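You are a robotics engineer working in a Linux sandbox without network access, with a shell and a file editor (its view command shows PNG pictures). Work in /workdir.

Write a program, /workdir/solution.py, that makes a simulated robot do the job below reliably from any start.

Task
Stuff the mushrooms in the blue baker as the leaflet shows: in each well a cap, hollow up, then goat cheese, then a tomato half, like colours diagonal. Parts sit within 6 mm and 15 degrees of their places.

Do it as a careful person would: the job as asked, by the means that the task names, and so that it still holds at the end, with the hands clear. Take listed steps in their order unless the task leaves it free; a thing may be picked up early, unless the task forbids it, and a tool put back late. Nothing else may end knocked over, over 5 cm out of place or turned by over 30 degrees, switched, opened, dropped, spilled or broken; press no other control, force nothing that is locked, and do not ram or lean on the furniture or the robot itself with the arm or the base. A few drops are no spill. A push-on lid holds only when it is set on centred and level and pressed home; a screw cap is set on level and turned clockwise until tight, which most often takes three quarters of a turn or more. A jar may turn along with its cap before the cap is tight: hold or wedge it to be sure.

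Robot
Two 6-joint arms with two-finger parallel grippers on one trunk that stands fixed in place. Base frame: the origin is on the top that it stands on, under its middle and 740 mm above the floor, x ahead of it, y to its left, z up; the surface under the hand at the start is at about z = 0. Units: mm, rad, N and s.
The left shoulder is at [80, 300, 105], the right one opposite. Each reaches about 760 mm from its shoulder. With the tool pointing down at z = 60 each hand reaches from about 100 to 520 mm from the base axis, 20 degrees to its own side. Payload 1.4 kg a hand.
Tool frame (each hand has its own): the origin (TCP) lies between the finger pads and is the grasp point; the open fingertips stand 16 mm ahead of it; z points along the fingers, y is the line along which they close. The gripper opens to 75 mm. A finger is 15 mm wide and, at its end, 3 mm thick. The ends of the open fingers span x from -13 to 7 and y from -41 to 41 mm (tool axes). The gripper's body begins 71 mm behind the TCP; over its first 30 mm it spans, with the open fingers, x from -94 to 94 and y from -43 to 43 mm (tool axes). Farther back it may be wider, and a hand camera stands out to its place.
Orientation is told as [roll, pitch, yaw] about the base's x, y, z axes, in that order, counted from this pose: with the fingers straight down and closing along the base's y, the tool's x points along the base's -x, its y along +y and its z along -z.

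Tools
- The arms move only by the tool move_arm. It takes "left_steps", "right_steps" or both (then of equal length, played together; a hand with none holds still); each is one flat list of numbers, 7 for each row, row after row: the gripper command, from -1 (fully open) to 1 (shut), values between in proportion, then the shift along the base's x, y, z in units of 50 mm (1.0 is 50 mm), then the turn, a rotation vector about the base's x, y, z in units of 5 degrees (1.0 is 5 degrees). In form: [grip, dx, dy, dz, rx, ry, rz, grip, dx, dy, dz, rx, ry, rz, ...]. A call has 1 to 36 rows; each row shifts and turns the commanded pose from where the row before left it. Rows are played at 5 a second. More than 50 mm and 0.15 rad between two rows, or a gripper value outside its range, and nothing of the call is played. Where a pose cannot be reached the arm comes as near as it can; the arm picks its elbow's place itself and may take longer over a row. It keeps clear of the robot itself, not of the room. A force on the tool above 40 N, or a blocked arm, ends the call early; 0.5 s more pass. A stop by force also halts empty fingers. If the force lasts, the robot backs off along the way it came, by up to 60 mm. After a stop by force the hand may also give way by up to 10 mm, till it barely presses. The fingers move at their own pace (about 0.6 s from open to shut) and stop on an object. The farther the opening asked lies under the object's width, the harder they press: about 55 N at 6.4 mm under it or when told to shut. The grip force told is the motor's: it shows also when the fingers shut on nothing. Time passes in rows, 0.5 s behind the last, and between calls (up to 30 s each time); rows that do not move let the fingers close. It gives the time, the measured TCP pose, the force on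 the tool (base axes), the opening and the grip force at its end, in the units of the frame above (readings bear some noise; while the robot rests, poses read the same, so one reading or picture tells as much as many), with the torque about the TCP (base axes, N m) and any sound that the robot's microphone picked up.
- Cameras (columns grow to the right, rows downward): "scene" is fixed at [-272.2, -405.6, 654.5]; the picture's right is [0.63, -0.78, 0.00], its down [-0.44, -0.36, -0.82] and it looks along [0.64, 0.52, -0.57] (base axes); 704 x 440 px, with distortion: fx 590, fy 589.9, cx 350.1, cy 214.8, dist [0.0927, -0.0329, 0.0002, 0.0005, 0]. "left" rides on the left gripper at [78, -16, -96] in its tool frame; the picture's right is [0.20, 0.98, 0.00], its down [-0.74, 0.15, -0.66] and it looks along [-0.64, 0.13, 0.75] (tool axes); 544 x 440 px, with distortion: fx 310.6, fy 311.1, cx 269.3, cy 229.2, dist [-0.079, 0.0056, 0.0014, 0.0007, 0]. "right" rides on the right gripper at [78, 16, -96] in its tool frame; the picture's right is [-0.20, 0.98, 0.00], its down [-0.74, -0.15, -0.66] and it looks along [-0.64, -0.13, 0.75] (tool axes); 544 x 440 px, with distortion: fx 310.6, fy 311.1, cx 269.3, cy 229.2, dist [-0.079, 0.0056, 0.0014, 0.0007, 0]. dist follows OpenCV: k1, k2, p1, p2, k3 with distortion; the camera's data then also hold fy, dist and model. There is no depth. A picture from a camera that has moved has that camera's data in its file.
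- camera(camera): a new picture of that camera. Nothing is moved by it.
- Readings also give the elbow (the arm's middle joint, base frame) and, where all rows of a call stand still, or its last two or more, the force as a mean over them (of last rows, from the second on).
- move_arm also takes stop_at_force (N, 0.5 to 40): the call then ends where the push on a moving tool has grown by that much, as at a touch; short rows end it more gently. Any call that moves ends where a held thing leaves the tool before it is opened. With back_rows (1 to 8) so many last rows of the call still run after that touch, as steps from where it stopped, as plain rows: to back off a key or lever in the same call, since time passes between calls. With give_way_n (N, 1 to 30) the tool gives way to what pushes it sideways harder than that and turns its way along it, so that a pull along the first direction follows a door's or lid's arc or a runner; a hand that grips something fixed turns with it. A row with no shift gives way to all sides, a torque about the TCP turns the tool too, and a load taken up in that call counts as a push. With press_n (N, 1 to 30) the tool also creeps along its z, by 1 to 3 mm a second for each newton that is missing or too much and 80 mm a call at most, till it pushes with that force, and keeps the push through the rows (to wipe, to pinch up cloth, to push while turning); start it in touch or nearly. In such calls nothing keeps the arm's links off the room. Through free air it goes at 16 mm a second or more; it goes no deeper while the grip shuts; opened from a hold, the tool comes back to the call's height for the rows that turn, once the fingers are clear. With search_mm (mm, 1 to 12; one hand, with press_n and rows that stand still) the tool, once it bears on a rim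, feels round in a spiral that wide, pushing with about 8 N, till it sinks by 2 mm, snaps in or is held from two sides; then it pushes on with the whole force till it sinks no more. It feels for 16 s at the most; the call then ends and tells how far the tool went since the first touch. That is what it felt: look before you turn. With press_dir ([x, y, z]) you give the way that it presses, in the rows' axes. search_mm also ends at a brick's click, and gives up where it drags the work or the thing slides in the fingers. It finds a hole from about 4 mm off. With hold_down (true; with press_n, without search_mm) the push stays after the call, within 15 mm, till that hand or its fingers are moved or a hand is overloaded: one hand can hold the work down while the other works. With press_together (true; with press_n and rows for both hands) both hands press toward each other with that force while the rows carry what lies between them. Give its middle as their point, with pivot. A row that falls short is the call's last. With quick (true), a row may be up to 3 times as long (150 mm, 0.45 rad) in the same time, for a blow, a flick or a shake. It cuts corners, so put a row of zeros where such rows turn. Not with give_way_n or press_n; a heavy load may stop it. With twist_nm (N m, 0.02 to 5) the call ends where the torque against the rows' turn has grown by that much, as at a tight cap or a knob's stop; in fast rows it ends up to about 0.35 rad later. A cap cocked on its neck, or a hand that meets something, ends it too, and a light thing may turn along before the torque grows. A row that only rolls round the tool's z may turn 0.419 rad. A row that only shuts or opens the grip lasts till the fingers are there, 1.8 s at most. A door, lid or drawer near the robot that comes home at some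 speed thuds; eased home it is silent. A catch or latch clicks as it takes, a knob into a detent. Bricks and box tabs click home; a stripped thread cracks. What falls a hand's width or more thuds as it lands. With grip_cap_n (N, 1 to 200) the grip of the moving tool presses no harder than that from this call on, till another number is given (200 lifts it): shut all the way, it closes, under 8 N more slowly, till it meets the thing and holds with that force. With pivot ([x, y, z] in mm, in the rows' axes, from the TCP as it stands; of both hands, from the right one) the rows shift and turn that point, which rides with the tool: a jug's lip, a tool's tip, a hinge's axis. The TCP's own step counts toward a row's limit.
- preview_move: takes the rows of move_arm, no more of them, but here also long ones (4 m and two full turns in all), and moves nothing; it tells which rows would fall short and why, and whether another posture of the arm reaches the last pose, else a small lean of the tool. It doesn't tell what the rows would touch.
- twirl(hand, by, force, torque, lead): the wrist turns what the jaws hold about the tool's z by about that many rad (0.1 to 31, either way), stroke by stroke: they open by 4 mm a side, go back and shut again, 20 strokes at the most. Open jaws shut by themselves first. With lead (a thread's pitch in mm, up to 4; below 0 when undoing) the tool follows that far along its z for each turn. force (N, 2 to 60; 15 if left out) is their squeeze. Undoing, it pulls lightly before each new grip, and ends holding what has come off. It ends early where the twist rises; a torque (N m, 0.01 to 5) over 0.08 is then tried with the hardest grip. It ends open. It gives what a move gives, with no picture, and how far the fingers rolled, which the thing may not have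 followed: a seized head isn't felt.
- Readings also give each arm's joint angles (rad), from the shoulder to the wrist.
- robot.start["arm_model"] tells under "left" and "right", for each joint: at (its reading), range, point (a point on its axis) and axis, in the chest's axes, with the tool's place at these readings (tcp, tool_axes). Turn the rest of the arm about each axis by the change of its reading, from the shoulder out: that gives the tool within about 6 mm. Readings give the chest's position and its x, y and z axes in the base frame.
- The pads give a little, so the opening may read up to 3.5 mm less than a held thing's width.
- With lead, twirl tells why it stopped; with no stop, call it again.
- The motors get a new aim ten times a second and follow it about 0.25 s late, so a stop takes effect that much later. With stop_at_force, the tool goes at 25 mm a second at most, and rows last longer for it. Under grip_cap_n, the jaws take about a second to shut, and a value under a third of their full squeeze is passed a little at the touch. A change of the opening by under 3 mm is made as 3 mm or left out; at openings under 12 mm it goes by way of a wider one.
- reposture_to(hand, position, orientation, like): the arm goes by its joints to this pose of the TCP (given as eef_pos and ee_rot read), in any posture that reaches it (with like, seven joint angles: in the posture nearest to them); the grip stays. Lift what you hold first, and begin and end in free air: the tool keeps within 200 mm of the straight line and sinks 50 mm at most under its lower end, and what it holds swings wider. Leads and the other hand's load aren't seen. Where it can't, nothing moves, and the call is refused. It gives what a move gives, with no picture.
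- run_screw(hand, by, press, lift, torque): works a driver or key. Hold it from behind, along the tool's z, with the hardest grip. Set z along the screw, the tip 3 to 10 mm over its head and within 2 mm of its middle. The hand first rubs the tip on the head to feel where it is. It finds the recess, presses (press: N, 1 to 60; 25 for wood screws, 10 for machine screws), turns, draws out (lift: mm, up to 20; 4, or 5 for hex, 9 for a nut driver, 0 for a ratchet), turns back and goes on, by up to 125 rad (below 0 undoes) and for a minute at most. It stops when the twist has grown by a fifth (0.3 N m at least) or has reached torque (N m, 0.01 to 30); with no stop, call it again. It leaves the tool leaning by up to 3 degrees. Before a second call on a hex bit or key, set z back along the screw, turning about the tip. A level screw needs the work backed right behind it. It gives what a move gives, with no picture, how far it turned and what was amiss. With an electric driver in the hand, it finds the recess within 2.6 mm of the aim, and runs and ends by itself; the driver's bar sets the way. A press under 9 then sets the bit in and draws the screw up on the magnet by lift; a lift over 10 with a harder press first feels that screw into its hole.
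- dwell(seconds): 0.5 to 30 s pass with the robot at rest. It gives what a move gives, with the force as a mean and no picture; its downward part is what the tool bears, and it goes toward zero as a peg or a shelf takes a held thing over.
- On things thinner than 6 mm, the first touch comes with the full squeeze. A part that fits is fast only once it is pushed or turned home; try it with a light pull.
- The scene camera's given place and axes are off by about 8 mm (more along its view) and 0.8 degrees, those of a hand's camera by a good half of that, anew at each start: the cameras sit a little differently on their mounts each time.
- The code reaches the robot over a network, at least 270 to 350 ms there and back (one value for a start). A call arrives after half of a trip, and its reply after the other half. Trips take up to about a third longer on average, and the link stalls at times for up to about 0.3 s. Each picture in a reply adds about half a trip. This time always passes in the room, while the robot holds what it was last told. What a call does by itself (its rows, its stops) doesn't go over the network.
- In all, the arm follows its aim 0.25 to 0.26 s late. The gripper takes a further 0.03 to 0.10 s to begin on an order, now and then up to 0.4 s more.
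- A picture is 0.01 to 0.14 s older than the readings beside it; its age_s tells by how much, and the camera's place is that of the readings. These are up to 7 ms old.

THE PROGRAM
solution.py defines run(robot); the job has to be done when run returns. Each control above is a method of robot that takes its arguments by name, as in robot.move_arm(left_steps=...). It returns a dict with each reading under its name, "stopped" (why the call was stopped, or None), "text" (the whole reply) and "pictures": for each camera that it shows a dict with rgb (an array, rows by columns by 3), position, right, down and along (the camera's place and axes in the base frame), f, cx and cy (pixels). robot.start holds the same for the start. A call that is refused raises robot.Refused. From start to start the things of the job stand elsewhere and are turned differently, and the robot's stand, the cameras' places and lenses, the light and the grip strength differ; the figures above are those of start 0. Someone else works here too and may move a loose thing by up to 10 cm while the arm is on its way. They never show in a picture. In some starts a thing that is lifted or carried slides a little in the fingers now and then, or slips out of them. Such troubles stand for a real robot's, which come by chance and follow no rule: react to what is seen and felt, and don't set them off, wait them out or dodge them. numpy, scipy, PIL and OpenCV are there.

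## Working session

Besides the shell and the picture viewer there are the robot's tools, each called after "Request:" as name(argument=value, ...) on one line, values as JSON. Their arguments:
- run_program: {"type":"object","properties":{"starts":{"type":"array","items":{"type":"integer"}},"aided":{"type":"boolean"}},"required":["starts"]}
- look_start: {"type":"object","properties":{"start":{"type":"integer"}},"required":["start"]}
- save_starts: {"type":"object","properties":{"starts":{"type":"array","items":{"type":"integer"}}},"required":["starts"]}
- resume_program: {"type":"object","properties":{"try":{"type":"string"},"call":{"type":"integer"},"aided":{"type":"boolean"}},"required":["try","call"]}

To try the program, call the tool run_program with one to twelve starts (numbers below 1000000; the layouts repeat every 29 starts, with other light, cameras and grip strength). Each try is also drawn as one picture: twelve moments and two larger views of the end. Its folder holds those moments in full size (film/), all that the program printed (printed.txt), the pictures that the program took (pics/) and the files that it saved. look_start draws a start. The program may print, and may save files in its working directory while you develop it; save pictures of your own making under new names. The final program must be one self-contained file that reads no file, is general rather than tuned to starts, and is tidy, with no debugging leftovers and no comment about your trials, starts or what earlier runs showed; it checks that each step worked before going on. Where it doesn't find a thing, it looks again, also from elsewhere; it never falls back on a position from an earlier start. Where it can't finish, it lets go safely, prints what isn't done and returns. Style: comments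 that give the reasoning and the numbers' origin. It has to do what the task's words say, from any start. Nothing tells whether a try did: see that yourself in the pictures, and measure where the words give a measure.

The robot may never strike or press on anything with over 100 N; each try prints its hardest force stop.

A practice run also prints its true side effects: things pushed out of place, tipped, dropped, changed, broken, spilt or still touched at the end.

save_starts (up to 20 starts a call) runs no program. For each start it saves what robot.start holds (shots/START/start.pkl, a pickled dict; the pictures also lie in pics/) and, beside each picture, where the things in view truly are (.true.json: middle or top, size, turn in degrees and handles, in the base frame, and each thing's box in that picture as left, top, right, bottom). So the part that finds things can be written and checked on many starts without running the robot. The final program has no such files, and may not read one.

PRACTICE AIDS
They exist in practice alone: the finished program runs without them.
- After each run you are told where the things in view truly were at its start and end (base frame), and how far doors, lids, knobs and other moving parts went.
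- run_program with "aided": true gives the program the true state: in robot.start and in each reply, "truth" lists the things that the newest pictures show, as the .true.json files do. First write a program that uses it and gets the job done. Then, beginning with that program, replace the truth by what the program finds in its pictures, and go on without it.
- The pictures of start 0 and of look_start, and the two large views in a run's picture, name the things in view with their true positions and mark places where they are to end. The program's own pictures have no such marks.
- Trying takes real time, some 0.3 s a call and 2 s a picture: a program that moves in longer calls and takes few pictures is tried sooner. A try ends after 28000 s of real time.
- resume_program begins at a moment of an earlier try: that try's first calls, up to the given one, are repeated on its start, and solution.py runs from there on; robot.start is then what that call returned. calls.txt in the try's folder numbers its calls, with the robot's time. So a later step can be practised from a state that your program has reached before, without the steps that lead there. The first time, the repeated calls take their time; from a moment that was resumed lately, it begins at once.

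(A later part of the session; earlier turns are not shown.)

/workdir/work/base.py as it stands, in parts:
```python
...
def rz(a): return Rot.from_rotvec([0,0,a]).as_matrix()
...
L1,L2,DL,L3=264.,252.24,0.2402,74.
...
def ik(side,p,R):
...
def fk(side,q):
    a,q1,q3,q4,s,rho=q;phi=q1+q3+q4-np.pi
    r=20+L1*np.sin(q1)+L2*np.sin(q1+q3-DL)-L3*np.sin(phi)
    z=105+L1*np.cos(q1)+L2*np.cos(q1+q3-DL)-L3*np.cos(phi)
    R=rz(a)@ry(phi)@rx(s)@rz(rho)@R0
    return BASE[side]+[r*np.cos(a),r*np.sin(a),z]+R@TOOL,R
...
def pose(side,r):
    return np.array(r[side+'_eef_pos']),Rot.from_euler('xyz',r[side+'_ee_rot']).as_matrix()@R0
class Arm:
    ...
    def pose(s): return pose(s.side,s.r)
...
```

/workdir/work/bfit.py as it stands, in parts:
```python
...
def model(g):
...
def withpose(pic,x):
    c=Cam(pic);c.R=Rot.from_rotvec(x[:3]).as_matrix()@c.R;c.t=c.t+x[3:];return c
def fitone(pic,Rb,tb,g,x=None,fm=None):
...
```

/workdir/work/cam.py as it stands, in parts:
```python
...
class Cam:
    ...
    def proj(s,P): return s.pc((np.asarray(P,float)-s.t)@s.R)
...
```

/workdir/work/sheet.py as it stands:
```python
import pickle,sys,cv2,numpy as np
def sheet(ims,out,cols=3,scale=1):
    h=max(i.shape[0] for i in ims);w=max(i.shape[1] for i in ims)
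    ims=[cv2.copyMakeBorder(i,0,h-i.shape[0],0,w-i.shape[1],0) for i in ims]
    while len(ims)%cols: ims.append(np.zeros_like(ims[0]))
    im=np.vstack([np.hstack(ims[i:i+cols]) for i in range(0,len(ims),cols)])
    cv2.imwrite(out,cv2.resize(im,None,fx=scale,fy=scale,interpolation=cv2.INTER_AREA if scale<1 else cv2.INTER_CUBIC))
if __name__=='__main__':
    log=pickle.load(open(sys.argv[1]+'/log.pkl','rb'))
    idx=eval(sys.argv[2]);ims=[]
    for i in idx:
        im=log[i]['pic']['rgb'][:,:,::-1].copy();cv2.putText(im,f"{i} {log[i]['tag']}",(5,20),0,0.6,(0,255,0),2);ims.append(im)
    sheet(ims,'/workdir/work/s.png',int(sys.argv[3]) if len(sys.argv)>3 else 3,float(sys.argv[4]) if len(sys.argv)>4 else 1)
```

Request:
run_program(starts=[1,2,19], aided=true)

```text
start 1: the program ran to its end; ended at 154 s after 86 calls; force stops 0; side effects: none; picture: runs/006_start1/film.png
truly, at the start (base frame, mm): blue mushroom baker middle [354.0, 116.0, 8.0], turned -86.0 degrees; mushroom cap middle [204.0, 231.0, 12.0], turned 24.0 degrees; goat cheese round middle [385.0, -237.0, 10.0], turned -178.0 degrees; red tomato half middle [94.0, -109.0, 11.0], turned -74.0 degrees; mushroom cap middle [167.0, 48.0, 12.0], turned 127.0 degrees; goat cheese round middle [468.0, -225.0, 10.0], turned -149.0 degrees; yellow tomato half middle [367.0, -42.0, 18.0], turned -168.0 degrees; mushroom cap middle [193.0, 325.0, 12.0], turned 136.0 degrees; goat cheese round middle [111.0, -53.0, 10.0], turned 59.0 degrees; yellow tomato half middle [424.0, -104.0, 18.0], turned -18.0 degrees; mushroom cap middle [380.0, 281.0, 24.0], turned -139.0 degrees; goat cheese round middle [241.0, -196.0, 14.0], turned 74.0 degrees; red tomato half middle [472.0, -58.0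, 18.0], turned -168.0 degrees; red probe lead middle [377.0, -309.0, 2.0]; small maple board middle [338.0, 324.0, 6.0], turned -86.0 degrees; yellow probe lead middle [377.0, -389.0, 2.0]
truly, at the end (base frame, mm): blue mushroom baker middle [354.0, 116.0, 8.0], turned -86.0 degrees; mushroom cap middle [204.0, 231.0, 12.0], turned 24.0 degrees; red tomato half middle [94.0, -109.0, 11.0], turned -74.0 degrees; mushroom cap middle [167.0, 48.0, 12.0], turned 127.0 degrees; goat cheese round middle [468.0, -225.0, 10.0], turned -149.0 degrees; yellow tomato half middle [367.0, -42.0, 18.0], turned -168.0 degrees; mushroom cap middle [193.0, 325.0, 12.0], turned 136.0 degrees; goat cheese round middle [111.0, -53.0, 10.0], turned 59.0 degrees; yellow tomato half middle [424.0, -104.0, 18.0], turned -18.0 degrees; mushroom cap middle [380.0, 281.0, 24.0], turned -139.0 degrees; goat cheese round middle [241.0, -196.0, 14.0], turned 74.0 degrees; red tomato half middle [472.0, -58.0, 18.0], turned -168.0 degrees; small maple board middle [338.0, 324.0, 6.0], turned -86.0 degrees; slate board middle [335.0, -113.0, 4.0], turned -90.0 degrees; red probe lead middle [377.0, -309.0, 2.0]; red plug middle [231.0, -290.0, 6.0], turned 90.0 degrees
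.5 -0.4] F [1.4, -1.0, 1.7] None 
left go [307. 161. 123.] err [-1.9  1.7 -1.2] [-0.1  0.1  1. ] F [-2.6, 1.3, -2.7] None 
left go [271. 195. 182.] err [-0.7  0.2 -0.5] [ 0.3 -0.  -0.1] F [1.1, -0.6, 4.2] None 
left go [292.  96. 216.] err [-0.6 -0.1 -0.2] [ 0.6 -0.2 -0.6] F [-2.0, 2.3, -3.8] None 
left go [267. 225. 150.] err [ 1.7 -1.8  2.7] [ 0.1 -0.3  0.6] F [2.1, -0.6, 1.3] None 
left go [334. 116. 100.] err [-2.4  2.8 -2.7] [ 0.2  0.6 -0. ] F [-2.1, 0.9, 0.2] None 
left go [334. 116.  70.] err [ 2.  -0.9  2. ] [-0.2 -0.2 -0. ] F [1.8, -0.9, 1.7] None 
left go [334. 116.  50.] err [-0.3 -0.1 -0.7] [-0.2 -0.2 -0. ] F [1.1, 0.0, 1.7] None 
left go [334. 116.  70.] err [-2.6  1.  -4.4] [ 0.5  0.6 -0. ] F [0.0, 0.4, -1.8] None 
left go [359. 116.  70.] err [ 0.9 -2.1  4. ] [-0.5 -0.5  0.1] F [-5.4, 3.2, -2.4] None 
left go [334. 116.  70.] err [ 2.3  0.7 -2.4] [0.5 0.5 0. ] F [5.3, -3.2, 0.6] None 
left go [309. 116.  70.] err [0.2 0.  2.4] [-0.2 -0.1 -0. ] F [3.7, -3.5, 1.2] None 
left go [334. 116.  70.] err [-0.8 -1.3  0. ] [-0.2 -0.6 -0. ] F [-3.9, 2.1, -1.7] None 
left go [334. 141.  70.] err [ 0.9  0.5 -1.6] [0.3 0.4 0. ] F [4.0, -2.3, 0.4] None 
left go [334. 116.  70.] err [-1.   2.5  3. ] [-0.1 -0.4 -0.2] F [1.6, 0.5, 0.5] None 
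left go [334.  91.  70.] err [ 0.4 -0.4 -1. ] [0.1 0.1 0.1] F [-0.3, -0.5, -0.6] None 
left go [334. 116.  70.] err [ 0.6 -1.6 -1.1] [0.3 0.4 0.2] F [5.2, -3.2, 0.6] None 
left go [267. 375. 160.] err [-1.8 -1.4  0.7] [ 0.2 -0.5 -0.2] F [2.5, 0.5, 1.4] None 
right go [ 280. -300.  160.] err [1.  0.7 1.3] [ 0.1 -0.  -0.1] F [3.8, 1.1, 2.5] None 
right go [318.  32. 149.] err [-2.4 -0.4 -1.9] [-0.2 -0.2 -0.2] F [-3.4, -4.5, -2.6] None 
right go [282. -66. 201.] err [-0.4  3.1 -3.2] [-0.2  0.7  0.2] F [1.8, 2.3, 0.3] None 
right go [240.  38. 152.] err [ 2.  -3.8  3.2] [-0.7 -0.1 -0. ] F [0.7, 0.3, 1.0] None 
right go [301.  32. 167.] err [-0.2 -0.7  0.9] [ 0.4  0.6 -0.1] F [0.3, 0.6, -0.2] None 
right go [290. -22. 191.] err [-0.9  1.8 -1. ] [-0.8 -0.2  0.3] F [1.1, 0.5, 0.6] None 
right go [292.  47. 161.] err [ 1.2 -1.2  0.5] [ 0.3 -0.4 -0.7] F [-3.7, -4.6, -2.8] None 
right go [373. -38. 212.] err [-1.1  1.3 -2.6] [-0.9  0.3 -0.1] F [-2.5, -1.0, -2.7] None 
right go [290.  -8. 263.] err [ 0.2 -0.   1.7] [-0.6 -0.1  0.5] F [0.5, -0.5, 0.6] None 
right go [301. 123.  72.] err [ 0.7 -1.7  1.6] [ 0.5  0.3 -0.5] F [-4.4, -9.7, -3.2] None 
right go [344. -88. 219.] err [-1.1  1.2 -0.5] [-0.   0.1  0.4] F [2.2, 3.1, 3.1] None

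start 2: the program ran to its end; ended at 169 s after 86 calls; force stops 0; side effects: none; picture: runs/006_start2/film.png
truly, at the start (base frame, mm): blue mushroom baker middle [354.0, 73.0, 8.0], turned -89.0 degrees; mushroom cap middle [314.0, 426.0, 12.0], turned -153.0 degrees; goat cheese round middle [466.0, -196.0, 15.0], turned -100.0 degrees; red tomato half middle [208.0, -118.0, 18.0], turned 2.0 degrees; mushroom cap middle [351.0, 209.0, 24.0], turned -2.0 degrees; goat cheese round middle [310.0, -247.0, 10.0], turned -175.0 degrees; yellow tomato half middle [137.0, 25.0, 11.0], turned 78.0 degrees; mushroom cap middle [221.0, 406.0, 12.0], turned -167.0 degrees; goat cheese round middle [116.0, -99.0, 10.0], turned 165.0 degrees; yellow tomato half middle [302.0, -115.0, 18.0], turned -83.0 degrees; mushroom cap middle [211.0, 141.0, 12.0], turned -135.0 degrees; goat cheese round middle [367.0, -136.0, 17.0], turned -87.0 degrees; red tomato half middle [276.0, -60.0, 18.0], turned -85.0 degrees; red probe lead middle [377.0, -309.0, 2.0]; small maple board middle [330.0, 288.0, 6.0], turned -90.0 degrees; yellow probe lead middle [377.0, -389.0, 2.0]
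truly, at the end (base frame, mm): blue mushroom baker middle [354.0, 73.0, 8.0], turned -89.0 degrees; goat cheese round middle [466.0, -196.0, 15.0], turned -100.0 degrees; red tomato half middle [208.0, -118.0, 18.0], turned 2.0 degrees; mushroom cap middle [351.0, 209.0, 24.0], turned -2.0 degrees; goat cheese round middle [310.0, -247.0, 10.0], turned -175.0 degrees; yellow tomato half middle [137.0, 25.0, 11.0], turned 78.0 degrees; mushroom cap middle [221.0, 406.0, 12.0], turned -167.0 degrees; goat cheese round middle [116.0, -99.0, 10.0], turned 165.0 degrees; yellow tomato half middle [302.0, -115.0, 18.0], turned -83.0 degrees; mushroom cap middle [211.0, 141.0, 12.0], turned -135.0 degrees; goat cheese round middle [367.0, -136.0, 17.0], turned -87.0 degrees; red tomato half middle [276.0, -60.0, 18.0], turned -85.0 degrees; small maple board middle [330.0, 288.0, 6.0], turned -90.0 degrees; slate board middle [346.0, -118.0, 4.0], turned -90.0 degrees; leaflet middle [605.0, 59.0, 133.0], turned -90.0 degrees; red probe lead middle [377.0, -309.0, 2.0]
, 1.8, -1.8] None 
left go [286. 134. 101.] err [ 1.  -0.8 -1.5] [ 0.2  0.1 -0.4] F [1.8, -1.4, 2.1] None 
left go [271.  58. 125.] err [-0.6  1.3  0.6] [ 0.1  0.2 -0. ] F [-0.3, 3.9, -1.6] None 
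left go [292.  96. 216.] err [ 0.1 -1.7 -1.2] [ 0.3  0.3 -0.6] F [-1.5, 0.3, -1.0] None 
left go [267. 225. 150.] err [1.7 0.6 2.3] [-0.4 -0.4  0.6] F [-1.4, -0.5, -0.2] None 
left go [334.  73. 100.] err [-2.4  1.5 -1.6] [ 0.3  0.4 -0. ] F [-4.1, 4.8, -1.8] None 
left go [334.  73.  70.] err [ 1.8 -1.5  2.2] [-0.3 -0.2  0.1] F [5.5, -4.2, 1.6] None 
left go [334.  73.  50.] err [-1.9 -0.6 -1.2] [-0.2 -0.  -0.1] F [-3.6, 3.2, 0.0] None 
left go [334.  73.  70.] err [-0.5  0.7 -2.7] [ 0.2  0.4 -0. ] F [-0.7, 0.9, -1.5] None 
left go [359.  73.  70.] err [-0.2 -0.2  2.8] [-0.2 -0.2  0.1] F [-7.2, 3.8, -1.2] None 
left go [334.  73.  70.] err [ 1.3  0.5 -3.3] [ 0.4  0.4 -0.1] F [3.5, -3.3, 1.1] None 
left go [309.  73.  70.] err [ 0.  -0.7  2.2] [-0.1 -0.1 -0.3] F [4.3, -3.1, 1.8] None 
left go [334.  73.  70.] err [-1.6  0.3  0.8] [-0.2 -0.3  0.5] F [-5.4, 5.5, -1.4] None 
left go [334.  98.  70.] err [ 1.2 -1.  -2.7] [0.3 0.2 0.2] F [4.7, -4.4, 1.0] None 
left go [334.  73.  70.] err [0.3 2.1 2.7] [-0.2 -0.3 -0.4] F [-5.7, 5.0, -2.7] None 
left go [334.  48.  70.] err [ 0.5 -0.5 -0.5] [ 0.2  0.  -0. ] F [-3.2, 2.4, -1.8] None 
left go [334.  73.  70.] err [-0.3 -1.1 -1. ] [0.3 0.2 0.1] F [5.0, -5.2, 0.8] None 
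left go [267. 375. 160.] err [ 2.4  1.2 -0.4] [ 0.2 -0.5  0.4] F [2.1, 0.0, 1.1] None 
right go [ 280. -300.  160.] err [ 2.1  0.6 -0.1] [ 0.  -0.3  0.2] F [4.1, -0.9, 2.2] None 
right go [282. -66. 201.] err [-1.3 -2.8 -0.6] [-0.4  0.4 -0.6] F [1.9, 3.4, 2.7] None 
right go [311. -20. 158.] err [-0.7  2.2 -0.8] [-0.6 -0.2  0.3] F [0.3, 0.9, 1.3] None 
right go [ 296. -104.  253.] err [-0.3  0.2 -0.9] [ 0.1 -0.1  0.1] F [2.7, -1.5, 0.1] None 
right go [240.  38. 152.] err [-0.9 -1.3  2.5] [ 0.5 -0.  -0.3] F [-3.3, -3.8, -2.7] None 
right go [301.  32. 167.] err [ 0.4  0.9 -0.7] [ 0.2  0.3 -0.1] F [-0.4, -2.7, -1.3] None 
right go [237.   9. 161.] err [ 0.3  0.  -0.6] [-1.   0.3  0.5] F [-1.2, -2.1, -1.8] None 
right go [327.  31. 192.] err [-0.8 -0.2  1.8] [ 0.5 -0.6 -0.1] F [-2.9, -1.4, -2.3] None 
right go [344. -88. 219.] err [ 0.8  1.  -1.8] [ 0.2  0.1 -0.7] F [0.1, 0.5, -1.5] None 
right go [277.  -1. 177.] err [ 0.5 -0.2 -0.1] [ 0.5 -0.3  0.4] F [0.3, -1.9, -0.5] None 
right go [286.  91. 107.] err [-2.1  0.5  2.1] [0.5 0.1 0.4] F [2.2, 5.9, 1.8] None

start 19: the program ran to its end; ended at 140 s after 86 calls; force stops 0; side effects: none; picture: runs/006_start19/film.png
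truly, at the start (base frame, mm): blue mushroom baker middle [309.0, 104.0, 8.0], turned -98.0 degrees; mushroom cap middle [425.0, 406.0, 16.0], turned 163.0 degrees; goat cheese round middle [296.0, -200.0, 14.0], turned 47.0 degrees; red tomato half middle [285.0, -58.0, 18.0], turned -84.0 degrees; mushroom cap middle [416.0, 188.0, 17.0], turned -131.0 degrees; goat cheese round middle [457.0, -98.0, 17.0], turned 152.0 degrees; yellow tomato half middle [135.0, 82.0, 11.0], turned -147.0 degrees; mushroom cap middle [306.0, 433.0, 12.0], turned 8.0 degrees; goat cheese round middle [454.0, -232.0, 10.0], turned 179.0 degrees; yellow tomato half middle [138.0, -55.0, 11.0], turned -121.0 degrees; mushroom cap middle [417.0, 309.0, 24.0], turned 140.0 degrees; goat cheese round middle [70.0, -102.0, 10.0], turned 167.0 degrees; red tomato half middle [143.0, -142.0, 11.0], turned 105.0 degrees; red probe lead middle [377.0, -309.0, 2.0]; small maple board middle [340.0, 310.0, 6.0], turned -98.0 degrees; yellow probe lead middle [377.0, -389.0, 2.0]
truly, at the end (base frame, mm): blue mushroom baker middle [309.0, 104.0, 8.0], turned -98.0 degrees; mushroom cap middle [425.0, 406.0, 16.0], turned 163.0 degrees; goat cheese round middle [296.0, -200.0, 14.0], turned 47.0 degrees; red tomato half middle [285.0, -58.0, 18.0], turned -84.0 degrees; mushroom cap middle [416.0, 188.0, 17.0], turned -131.0 degrees; goat cheese round middle [457.0, -98.0, 17.0], turned 152.0 degrees; yellow tomato half middle [135.0, 82.0, 11.0], turned -147.0 degrees; mushroom cap middle [306.0, 433.0, 12.0], turned 8.0 degrees; goat cheese round middle [454.0, -232.0, 10.0], turned 179.0 degrees; yellow tomato half middle [138.0, -55.0, 11.0], turned -121.0 degrees; mushroom cap middle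 [417.0, 309.0, 24.0], turned 140.0 degrees; goat cheese round middle [70.0, -102.0, 10.0], turned 167.0 degrees; red tomato half middle [143.0, -142.0, 11.0], turned 105.0 degrees; small maple board middle [340.0, 310.0, 6.0], turned -98.0 degrees; slate board middle [335.0, -113.0, 4.0], turned -90.0 degrees; red plug middle [231.0, -290.0, 6.0], turned 90.0 degrees
, 3.1, -1.4] None 
left go [215. 152. 204.] err [ 2.5 -1.2  1.1] [ 0.6 -0.4 -0.8] F [1.4, -1.4, 1.2] None 
left go [279. 126. 114.] err [-1.1  0.9  2. ] [-0.1 -0.   0. ] F [-0.3, 0.1, 2.2] None 
left go [198. 141. 208.] err [-0.6 -1.1 -4.4] [-0.3  0.4  0.3] F [0.2, -0.3, -1.1] None 
left go [267. 225. 150.] err [-1.   1.9  2.1] [ 0.3 -0.3  0.4] F [3.8, -0.8, 1.6] None 
left go [289. 104. 100.] err [-1.5  1.4  0.7] [ 0.2  0.5 -0.4] F [-2.0, 2.6, -1.5] None 
left go [289. 104.  70.] err [ 2.6 -2.   1.1] [-0.3 -0.2 -0.1] F [1.2, -0.7, 0.1] None 
left go [289. 104.  50.] err [-0.4  0.2  0. ] [-0.3 -0.2 -0.1] F [0.9, -1.1, 1.5] None 
left go [289. 104.  70.] err [-1.3  0.5 -4.7] [0.5 0.6 0.3] F [-0.5, 1.0, -2.8] None 
left go [314. 104.  70.] err [ 0.3 -1.5  3.4] [-0.4 -0.7 -0. ] F [-3.7, 2.4, -1.3] None 
left go [289. 104.  70.] err [ 1.8  0.8 -2.5] [ 0.4  0.5 -0.1] F [3.0, 0.1, 1.2] None 
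left go [264. 104.  70.] err [0.  0.6 1.6] [-0.3  0.1 -0.2] F [3.1, -2.6, 0.8] None 
left go [289. 104.  70.] err [-1.5 -0.5  0.3] [ 0.  -0.3  0.3] F [-4.2, 2.8, -1.6] None 
left go [289. 129.  70.] err [ 1.2 -0.9 -1.5] [0.4 0.1 0.2] F [-2.6, 2.4, -1.8] None 
left go [289. 104.  70.] err [-0.3  1.4  1.8] [-0.4 -0.3 -0.4] F [3.7, -1.2, 1.0] None 
left go [289.  79.  70.] err [ 0.1  0.7 -0.3] [-0.2  0.  -0. ] F [-3.0, 2.7, -1.9] None 
left go [289. 104.  70.] err [-1.5 -3.1 -0.8] [ 0.3  0.2 -0. ] F [-2.1, 2.3, -1.4] None 
left go [267. 375. 160.] err [3.2 1.3 0.2] [ 0.3 -0.3  0.2] F [-2.1, -1.7, -1.7] None 
right go [ 280. -300.  160.] err [ 0.8  0.2 -1.6] [ 0.3  0.1 -0.2] F [3.4, 1.1, 3.1] None 
right go [206. -27. 261.] err [-0.5 -1.2 -2.3] [-0.9  0.   0. ] F [-1.3, -0.7, -5.0] None 
right go [295. 107.  88.] err [-0.2 -0.6  5.1] [ 0.4  0.9 -0.2] F [-2.9, -9.5, -3.1] None 
right go [276.  70.  79.] err [-0.6  1.5 -2.9] [-0.4 -0.4  0.2] F [-1.5, -2.9, -0.4] None 
right go [305. -18. 193.] err [0.3 1.  0.5] [-0.  -0.1 -0. ] F [0.5, 4.0, 2.3] None 
right go [234.  68. 107.] err [-0.7 -3.6  1.9] [-0.1  0.2  0.2] F [-1.2, -3.4, -1.2] None 
right go [217. -56. 244.] err [ 1.3  4.  -1.5] [-0.3 -0.4 -0.4] F [3.7, 1.8, 4.6] None 
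right go [243.  87. 110.] err [-1.2 -2.2  2. ] [ 0.4 -0.   0.2] F [-1.3, -5.8, -3.3] None 
right go [278.  52. 221.] err [ 1.1  1.4 -4.9] [-0.8 -0.3  0.2] F [-1.5, -1.3, -1.8] None 
right go [339.  24. 189.] err [-1.2 -1.1  4.3] [ 0.  -0.3 -0.7] F [0.9, 1.2, 1.0] None 
right go [211. -35. 203.] err [ 1.6  1.7 -1. ] [-0.2 -0.1  1. ] F [-0.4, 0.6, -0.4] None
```

```bash
ls /workdir/runs
```

```text
002_start1
004_start0
005_start0
006_start1
006_start19
006_start2
```

```bash
cd /workdir
cat > work/t5.py <<'E'
from bfit import *
from base import *
import bfit
def mount(side):
    sg=1 if side=='left' else -1
    t=np.array([78,-16*sg,-96.])
    Rs=[];ts=[]
    for i in range(29):
        s=pickle.load(open(f'shots/{i}/start.pkl','rb'));p,R=pose(side,s);c=Cam(s['pictures'][side]);Rs.append(R.T@c.R);ts.append(R.T@(c.t-p))
    return Rot.from_matrix(Rs).mean().as_matrix(),np.mean(ts,0)
MT={s:mount(s) for s in('left','right')};print(MT)
def fmask(rgb):
    f=cv2.GaussianBlur(rgb,(0,0),1.5).astype(float);m=(f.max(2)<95)&(abs(f[...,2]-f[...,0])<14);m[:150]=False
    m=cv2.morphologyEx(m.astype(np.uint8),cv2.MORPH_OPEN,np.ones((3,3)));m[330:]=1
    n,l=cv2.connectedComponents(m);return cv2.dilate((l==l[-1,200]).astype(np.uint8),np.ones((7,7)))>0
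g=np.array([42,31.33,28.97,8.6,4.81,88,16.36]);out={}
for st in (1,2,19):
    log=pickle.load(open(f'runs/006_start{st}/log.pkl','rb'))
    b=[t for t in log[0]['truth'] if 'baker' in t['name']][0];Rb=rz(np.radians(b['yaw']+90));tb=np.array([*b['centre'][:2],-1.36]);D=[]
    for i,e in enumerate(log):
        x,M,res=fitone(e['pic'],Rb,tb,g,fm=fmask(e['pic']['rgb']));c=withpose(e['pic'],x);c0=Cam(e['pic'])
        Rm,tm=MT[e['side']];R=c0.R@Rm.T;p=c0.t-R@tm
        D.append(dict(side=e['side'],tag=e['tag'],q=ik(e['side'],p,R),R=c.R,t=c.t,M=M,med=np.median(abs(res)),pic={k:v for k,v in e['pic'].items()}|{'rgb':None},x=x))
    print(st,[(int(d['M'][0].sum()),round(float(d['med']),2)) for d in D])
    out[st]=(D,Rb,tb)
pickle.dump((out,MT,g),open('work/cal.pkl','wb'))
E
python3 work/t5.py
```

```text
{'left': (array([[ 2.02975907e-01, -7.38386496e-01, -6.43106651e-01],
       [ 9.79183731e-01,  1.53031912e-01,  1.33343371e-01],
       [-4.31044935e-05, -6.56785061e-01,  7.54077835e-01]]), array([ 78.21227619, -16.27948097, -96.81285991])), 'right': (array([[-2.02990419e-01, -7.38587414e-01, -6.42871311e-01],
       [ 9.79180724e-01, -1.53114286e-01, -1.33270873e-01],
       [-5.92061226e-07, -6.56539906e-01,  7.54291291e-01]]), array([ 78.22416401,  16.23267633, -96.39308566]))}
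1 [(346, 0.21), (313, 0.23), (308, 0.22), (277, 0.24), (292, 0.24), (310, 0.27), (314, 0.18), (340, 0.19), (309, 0.23), (299, 0.25), (272, 0.3), (271, 0.21), (306, 0.21), (291, 0.21), (314, 0.2), (302, 0.24), (285, 0.25), (295, 0.31), (308, 0.25), (273, 0.28), (308, 0.2), (318, 0.21), (301, 0.25), (294, 0.26), (295, 0.27), (297, 0.29), (296, 0.26), (297, 0.26), (304, 0.39), (315, 0.28), (296, 0.36), (239, 0.48), (309, 0.35), (302, 0.33), (298, 0.28), (280, 0.25), (293, 0.28), (318, 0.24)]
2 [(304, 0.22), (314, 0.25), (284, 0.2), (306, 0.29), (300, 0.27), (379, 0.18), (317, 0.24), (277, 0.23), (295, 0.23), (297, 0.24), (289, 0.18), (267, 0.32), (275, 0.28), (320, 0.23), (301, 0.23), (314, 0.22), (280, 0.25), (313, 0.22), (266, 0.22), (266, 0.23), (299, 0.32), (297, 0.22), (279, 0.26), (289, 0.25), (288, 0.25), (282, 0.26), (277, 0.28), (282, 0.27), (318, 0.26), (265, 0.23), (314, 0.55), (299, 0.28), (310, 0.19), (320, 0.29), (284, 0.18), (269, 0.2), (274, 0.2), (317, 0.27)]
19 [(299, 0.22), (311, 0.23), (323, 0.25), (240, 0.21), (300, 0.22), (294, 0.25), (300, 0.24), (239, 0.27), (298, 0.3), (273, 0.21), (291, 0.18), (257, 0.23), (276, 0.34), (298, 0.32), (259, 0.4), (284, 0.25), (290, 0.19), (281, 0.2), (305, 0.25), (302, 0.2), (288, 0.27), (325, 0.21), (260, 0.28), (271, 0.32), (267, 0.29), (263, 0.32), (267, 0.3), (260, 0.31), (318, 0.24), (280, 0.28), (269, 0.29), (265, 0.22), (287, 0.32), (312, 0.27), (301, 0.36), (310, 0.15), (294, 0.66), (283, 0.28)]
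```

```bash
cd /workdir; cat > work/t6.py <<'E'
from bfit import *
from base import *
out,MT,g=pickle.load(open('work/cal.pkl','rb'))
def frames(side,q,dq):
    return fk(side,q+dq)
def torque(q):
    # rough gravity torques (Nm) at shoulder, elbow, pitch, swing, roll
    def U(q):
        a,q1,q3,q4,s,rho=q;phi=q1+q3+q4-np.pi;p,R=fk('left',q)
        ze=L1*np.cos(q1);zw=ze+L2*np.cos(q1+q3-DL)
        return 9.81e-3*(1.2*ze*.5+1.0*(ze+zw)/2+0.5*(zw-37*np.cos(phi))+0.9*(p+R@[-35,0,-100])[2])
    return np.array([-(U(q+np.eye(6)[i]*1e-4)-U(q))/1e-4 for i in range(6)])
names={'off':6,'mr':3,'mt':3,'shift':3,'sag':6,'back':6,'baker':3,'tilt':2,'link':4}
sd={'off':.05,'mr':.008,'mt':4,'shift':20,'sag':.02,'back':.01,'baker':np.array([.4,.4,.005]),'tilt':.02,'link':3}
for use in (['off','mr','mt','shift','baker'],['off','mr','mt','shift','baker','sag'],['off','mr','mt','shift','baker','sag','back']):
  print('=====',use)
  for st,(D0,Rb,tb) in out.items():
    for side in ('left','right'):
        D=[d for d in D0 if d['side']==side];Rm,tm=MT[side];P=model(g)[0]
        for k,d in enumerate(D):
            d['tq']=torque(d['q']);d['dir']=np.sign(d['q']-D[k-1]['q'])*(k>0 and d['tag']=='cal')
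        def un(x):
            v={n:np.zeros(k) for n,k in names.items()};i=0
            for n in use: v[n]=x[i:i+names[n]]*sd[n];i+=names[n]
            return v
        def pred(v,d):
            p,R=fk(side,d['q']+v['off']+v['sag']*d['tq']+v['back']*d['dir']);return R@Rot.from_rotvec(v['mr']).as_matrix()@Rm,p+R@(tm+v['mt'])+v['shift'],p+v['shift']
        def f(x):
            v=un(x);o=[];Pw=P@(rz(v['baker'][2])@Rb).T+tb+[*v['baker'][:2],0]
            for d in D:
                ok,uv,nn,K=d['M'];R,t,_=pred(v,d);o.append(((Cam(d['pic'],R,t).proj(Pw[ok])-uv[ok])*nn[ok]).sum(1)[::2]*0.4)
            return np.r_[np.concatenate(o),x]
        r=least_squares(f,np.zeros(sum(names[n] for n in use)),loss='soft_l1',f_scale=1,max_nfev=20);v=un(r.x)
        E=[]
        for d in D:
            R,t,p=pred(v,d);X=(tb-d['t'])@d['R'];E.append(np.r_[np.degrees(Rot.from_matrix(d['R']@R.T).as_rotvec()),R@X+t-tb,p-fk(side,d['q'])[0]])
        E=np.array(E)
        print(st,side,'px',(np.median(abs(r.fun))/.4).round(2),'off',np.degrees(v['off']).round(1),'mr',np.degrees(v['mr']).round(1),'mt',v['mt'].round(1),'sh',v['shift'].round(1),'sag',np.degrees(v['sag']).round(2) if 'sag' in use else '','back',np.degrees(v['back']).round(2) if 'back' in use else '')
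        print('      sd rot',E[:,:3].std(0).round(2),'pos',E[:,3:6].std(0).round(1),'tcp mean',E[:,6:].mean(0).round(1),'rep sd',E[-6:,3:6].std(0).round(2) if side=='left' else '')
E
python3 work/t6.py
```

```text
===== ['off', 'mr', 'mt', 'shift', 'baker']
1 left px 0.62 off [-0.5 -0.4  0.4  1.8  1.5 -0.9] mr [-0.4 -0.3  0.1] mt [ 3.9 -3.7 -6.7] sh [ 9.  -0.9 -4.4] sag  back 
      sd rot [0.14 0.13 0.16] pos [0.6 0.6 0.8] tcp mean [ 3.3  5.7 -4.6] rep sd [0.38 0.65 0.19]
1 right px 0.72 off [-0.3 -0.1 -0.   2.2 -0.8 -2. ] mr [ 0.6 -0.6  0.1] mt [ 2.1 -0.6 -0.2] sh [ 5.7  0.9 -4.9] sag  back 
      sd rot [0.31 0.32 0.16] pos [0.7 1.  1. ] tcp mean [ 3.1 -7.5 -7. ] rep sd 
2 left px 0.69 off [ 0.1  0.   0.4 -1.4  0.3 -2.5] mr [-0.5  0.2  0.1] mt [ 4.  -2.6 -1.7] sh [-3.9 -2.  -0.7] sag  back 
      sd rot [0.13 0.16 0.14] pos [0.7 0.5 0.7] tcp mean [ 0.5 -2.9 -2.2] rep sd [0.4  0.6  0.12]
2 right px 0.62 off [ 0.1  0.7 -0.4  0.1 -0.8  4.8] mr [ 0.5 -0.4 -0.1] mt [ 2.3  2.1 -6.7] sh [-1.4  3.6 -1.4] sag  back 
      sd rot [0.27 0.14 0.22] pos [0.7 1.1 1.2] tcp mean [ 1.2  3.2 -4. ] rep sd 
19 left px 0.67 off [ 0.7 -0.1  0.4 -1.6 -0.8  0. ] mr [ 0.1 -0.5  0.1] mt [-4.2 -5.   0.2] sh [-6.  -0.1 -1.2] sag  back 
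      sd rot [0.18 0.21 0.15] pos [0.5 0.5 0.6] tcp mean [-1.9 -2.  -2.4] rep sd [0.26 0.56 0.17]
19 right px 0.63 off [-0.4 -0.   0.3  2.4  1.  -1.7] mr [ 0.3 -0.3  0. ] mt [ 7.3  1.8 -6.6] sh [ 7.7 -5.  -3.5] sag  back 
      sd rot [0.23 0.17 0.16] pos [1.  1.  0.9] tcp mean [  1.6 -13.4  -7.2] rep sd 
===== ['off', 'mr', 'mt', 'shift', 'baker', 'sag']
1 left px 0.52 off [-0.6 -1.6  1.   1.5  1.5 -0.8] mr [-0.4 -0.1  0.1] mt [ 3.  -3.6 -9.2] sh [10.  -0.6 -7.6] sag [ 0.    0.09 -0.01  0.26 -0.56  0.66] back 
      sd rot [0.21 0.2  0.14] pos [0.3 0.4 0.4] tcp mean [ 2.7  6.4 -6.9] rep sd [0.38 0.66 0.17]
1 right px 0.62 off [-0.5 -3.   2.7  1.5 -1.1 -1.8] mr [ 0.3 -0.2  0.1] mt [ 0.2 -1.9 -1.1] sh [ 6.2  7.3 -6.6] sag [-0.    0.16 -0.13  0.19  0.49  0.72] back 
      sd rot [0.35 0.39 0.17] pos [0.6 1.  1. ] tcp mean [ 0.7 -7.4 -7.9] rep sd 
2 left px 0.59 off [ 0.2 -0.9  1.  -1.5  0.2 -2.7] mr [-0.4  0.2  0.1] mt [ 3.7 -2.3 -4.2] sh [-3.6 -2.9 -5. ] sag [-0.    0.06 -0.06  0.13 -0.77  0.98] back 
      sd rot [0.14 0.19 0.13] pos [0.5 0.5 0.4] tcp mean [ 0.3 -2.6 -4.9] rep sd [0.4  0.6  0.11]
2 right px 0.62 off [-0.  -0.3  1.8 -0.2 -0.8  4.9] mr [ 0.4 -0.3 -0.1] mt [ 2.2  1.9 -7.5] sh [-0.1  6.6 -1.5] sag [ 0.    0.04 -0.26  0.22  0.56  0.59] back 
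      sd rot [0.29 0.19 0.21] pos [0.7 1.2 1.4] tcp mean [ 1.3  3.5 -4.7] rep sd 
19 left px 0.63 off [ 0.7 -1.   0.8 -1.6 -0.8  0. ] mr [ 0.1 -0.4  0.1] mt [-4.7 -4.8 -0. ] sh [-5.5 -0.4 -2.4] sag [ 0.    0.09 -0.02  0.4   0.14 -0.11] back 
      sd rot [0.18 0.2  0.13] pos [0.4 0.5 0.4] tcp mean [-2.4 -1.6 -2.5] rep sd [0.26 0.57 0.16]
19 right px 0.61 off [-0.5 -0.8  4.1  1.7  0.8 -1.5] mr [ 0.2 -0.5  0. ] mt [ 8.   1.3 -7.1] sh [ 6.8 -2.4 -2.2] sag [-0.    0.06 -0.58  0.55  0.02  0.03] back 
      sd rot [0.26 0.22 0.19] pos [1.  0.9 1. ] tcp mean [  1.  -12.7  -7.7] rep sd 
===== ['off', 'mr', 'mt', 'shift', 'baker', 'sag', 'back']
1 left px 0.5 off [-0.6 -1.5  0.5  1.6  1.5 -0.8] mr [-0.4 -0.1  0.1] mt [ 3.2 -3.8 -8.6] sh [ 9.6 -0.2 -7.5] sag [ 0.    0.09  0.03  0.23 -0.4   0.32] back [-0.04 -0.01  0.01 -0.    0.01 -0.03]
      sd rot [0.22 0.18 0.12] pos [0.3 0.4 0.4] tcp mean [ 2.7  6.4 -6.3] rep sd [0.37 0.66 0.17]
1 right px 0.51 off [-0.4 -0.4  1.1  1.1 -1.2 -1.8] mr [ 0.6 -0.3  0.1] mt [ 0.9 -0.5 -0.9] sh [ 1.3  1.6 -3.2] sag [-0.    0.01 -0.06  0.    0.19  0.1 ] back [-0.17  0.04  0.03  0.02  0.03 -0.18]
      sd rot [0.22 0.38 0.25] pos [0.5 0.8 0.9] tcp mean [ 1.  -7.1 -7.7] rep sd 
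2 left px 0.53 off [ 0.1 -0.9  0.5 -1.5  0.3 -2.6] mr [-0.4  0.2  0.1] mt [ 3.8 -2.5 -2.8] sh [-3.9 -2.3 -3.1] sag [-0.    0.07  0.02  0.3  -0.21  0.06] back [-0.08 -0.03 -0.    0.01  0.01  0.  ]
      sd rot [0.14 0.2  0.1 ] pos [0.4 0.5 0.4] tcp mean [ 0.  -2.4 -3.3] rep sd [0.4  0.6  0.11]
2 right px 0.55 off [ 0.1  0.7  1.7 -0.2 -0.8  4.8] mr [ 0.5 -0.5 -0.1] mt [ 2.2  2.  -5.7] sh [-1.6  3.5 -0.8] sag [-0.   -0.03 -0.35  0.36  0.46  0.19] back [-0.07  0.14  0.09  0.04  0.07 -0.15]
      sd rot [0.34 0.18 0.13] pos [0.6 1.  1.1] tcp mean [ 0.7  2.8 -3.6] rep sd 
19 left px 0.58 off [ 0.6 -0.3  0.3 -1.5 -0.8  0.1] mr [ 0.1 -0.5  0.1] mt [-4.1 -4.7 -0.6] sh [-5.9  0.7 -2.8] sag [-0.    0.05 -0.03  0.29 -0.06 -0.54] back [-0.13 -0.01 -0.03 -0.04 -0.06 -0.04]
      sd rot [0.17 0.2  0.08] pos [0.4 0.4 0.4] tcp mean [-1.9 -1.9 -2.9] rep sd [0.25 0.56 0.16]
19 right px 0.5 off [-0.2 -1.8  1.3  3.   0.8 -1.8] mr [ 0.2 -0.5  0. ] mt [  8.7   1.8 -11.9] sh [ 11.6   0.1 -10.1] sag [ 0.    0.14 -0.11 -0.07  0.22  0.18] back [-0.09 -0.02  0.02 -0.05  0.09  0.03]
      sd rot [0.29 0.29 0.15] pos [0.3 0.5 0.6] tcp mean [  2.4 -11.7 -11.4] rep sd 
```

```bash
cd /workdir
cat > work/t7.py <<'E'
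from bfit import *
log=pickle.load(open('runs/006_start1/log.pkl','rb'))
ims=[];G=[]
for lo,hi in((70,80),(30,45),(-1,5)):
    L=[e['pic']['rgb'] for e in log if e['side']=='left' and lo<e['read']['left_finger_gap']<hi]
    print(len(L),[e['read']['left_finger_gap'] for e in log if e['side']=='left' and lo<e['read']['left_finger_gap']<hi])
    m=np.mean(L,0)[:,:,::-1];ims.append(((m/255)**0.55*255).astype(np.uint8)[150:440])
a=cv2.resize(ims[0],None,fx=3,fy=3,interpolation=cv2.INTER_CUBIC)
b=cv2.resize(np.hstack([ims[1][:200,130:430],ims[2][:200,150:394]]),None,fx=3,fy=3,interpolation=cv2.INTER_CUBIC)
cv2.imwrite('work/s.png',np.vstack([a,b]))
E
python3 work/t7.py
```

```text
18 [74.9, 74.9, 74.9, 74.9, 74.9, 74.9, 74.9, 74.9, 74.9, 74.9, 74.9, 74.9, 74.9, 74.9, 74.9, 74.9, 74.9, 74.9]
5 [37.8, 37.8, 37.8, 37.8, 37.8]
5 [0.0, 0.0, 0.0, 0.0, 0.0]
```

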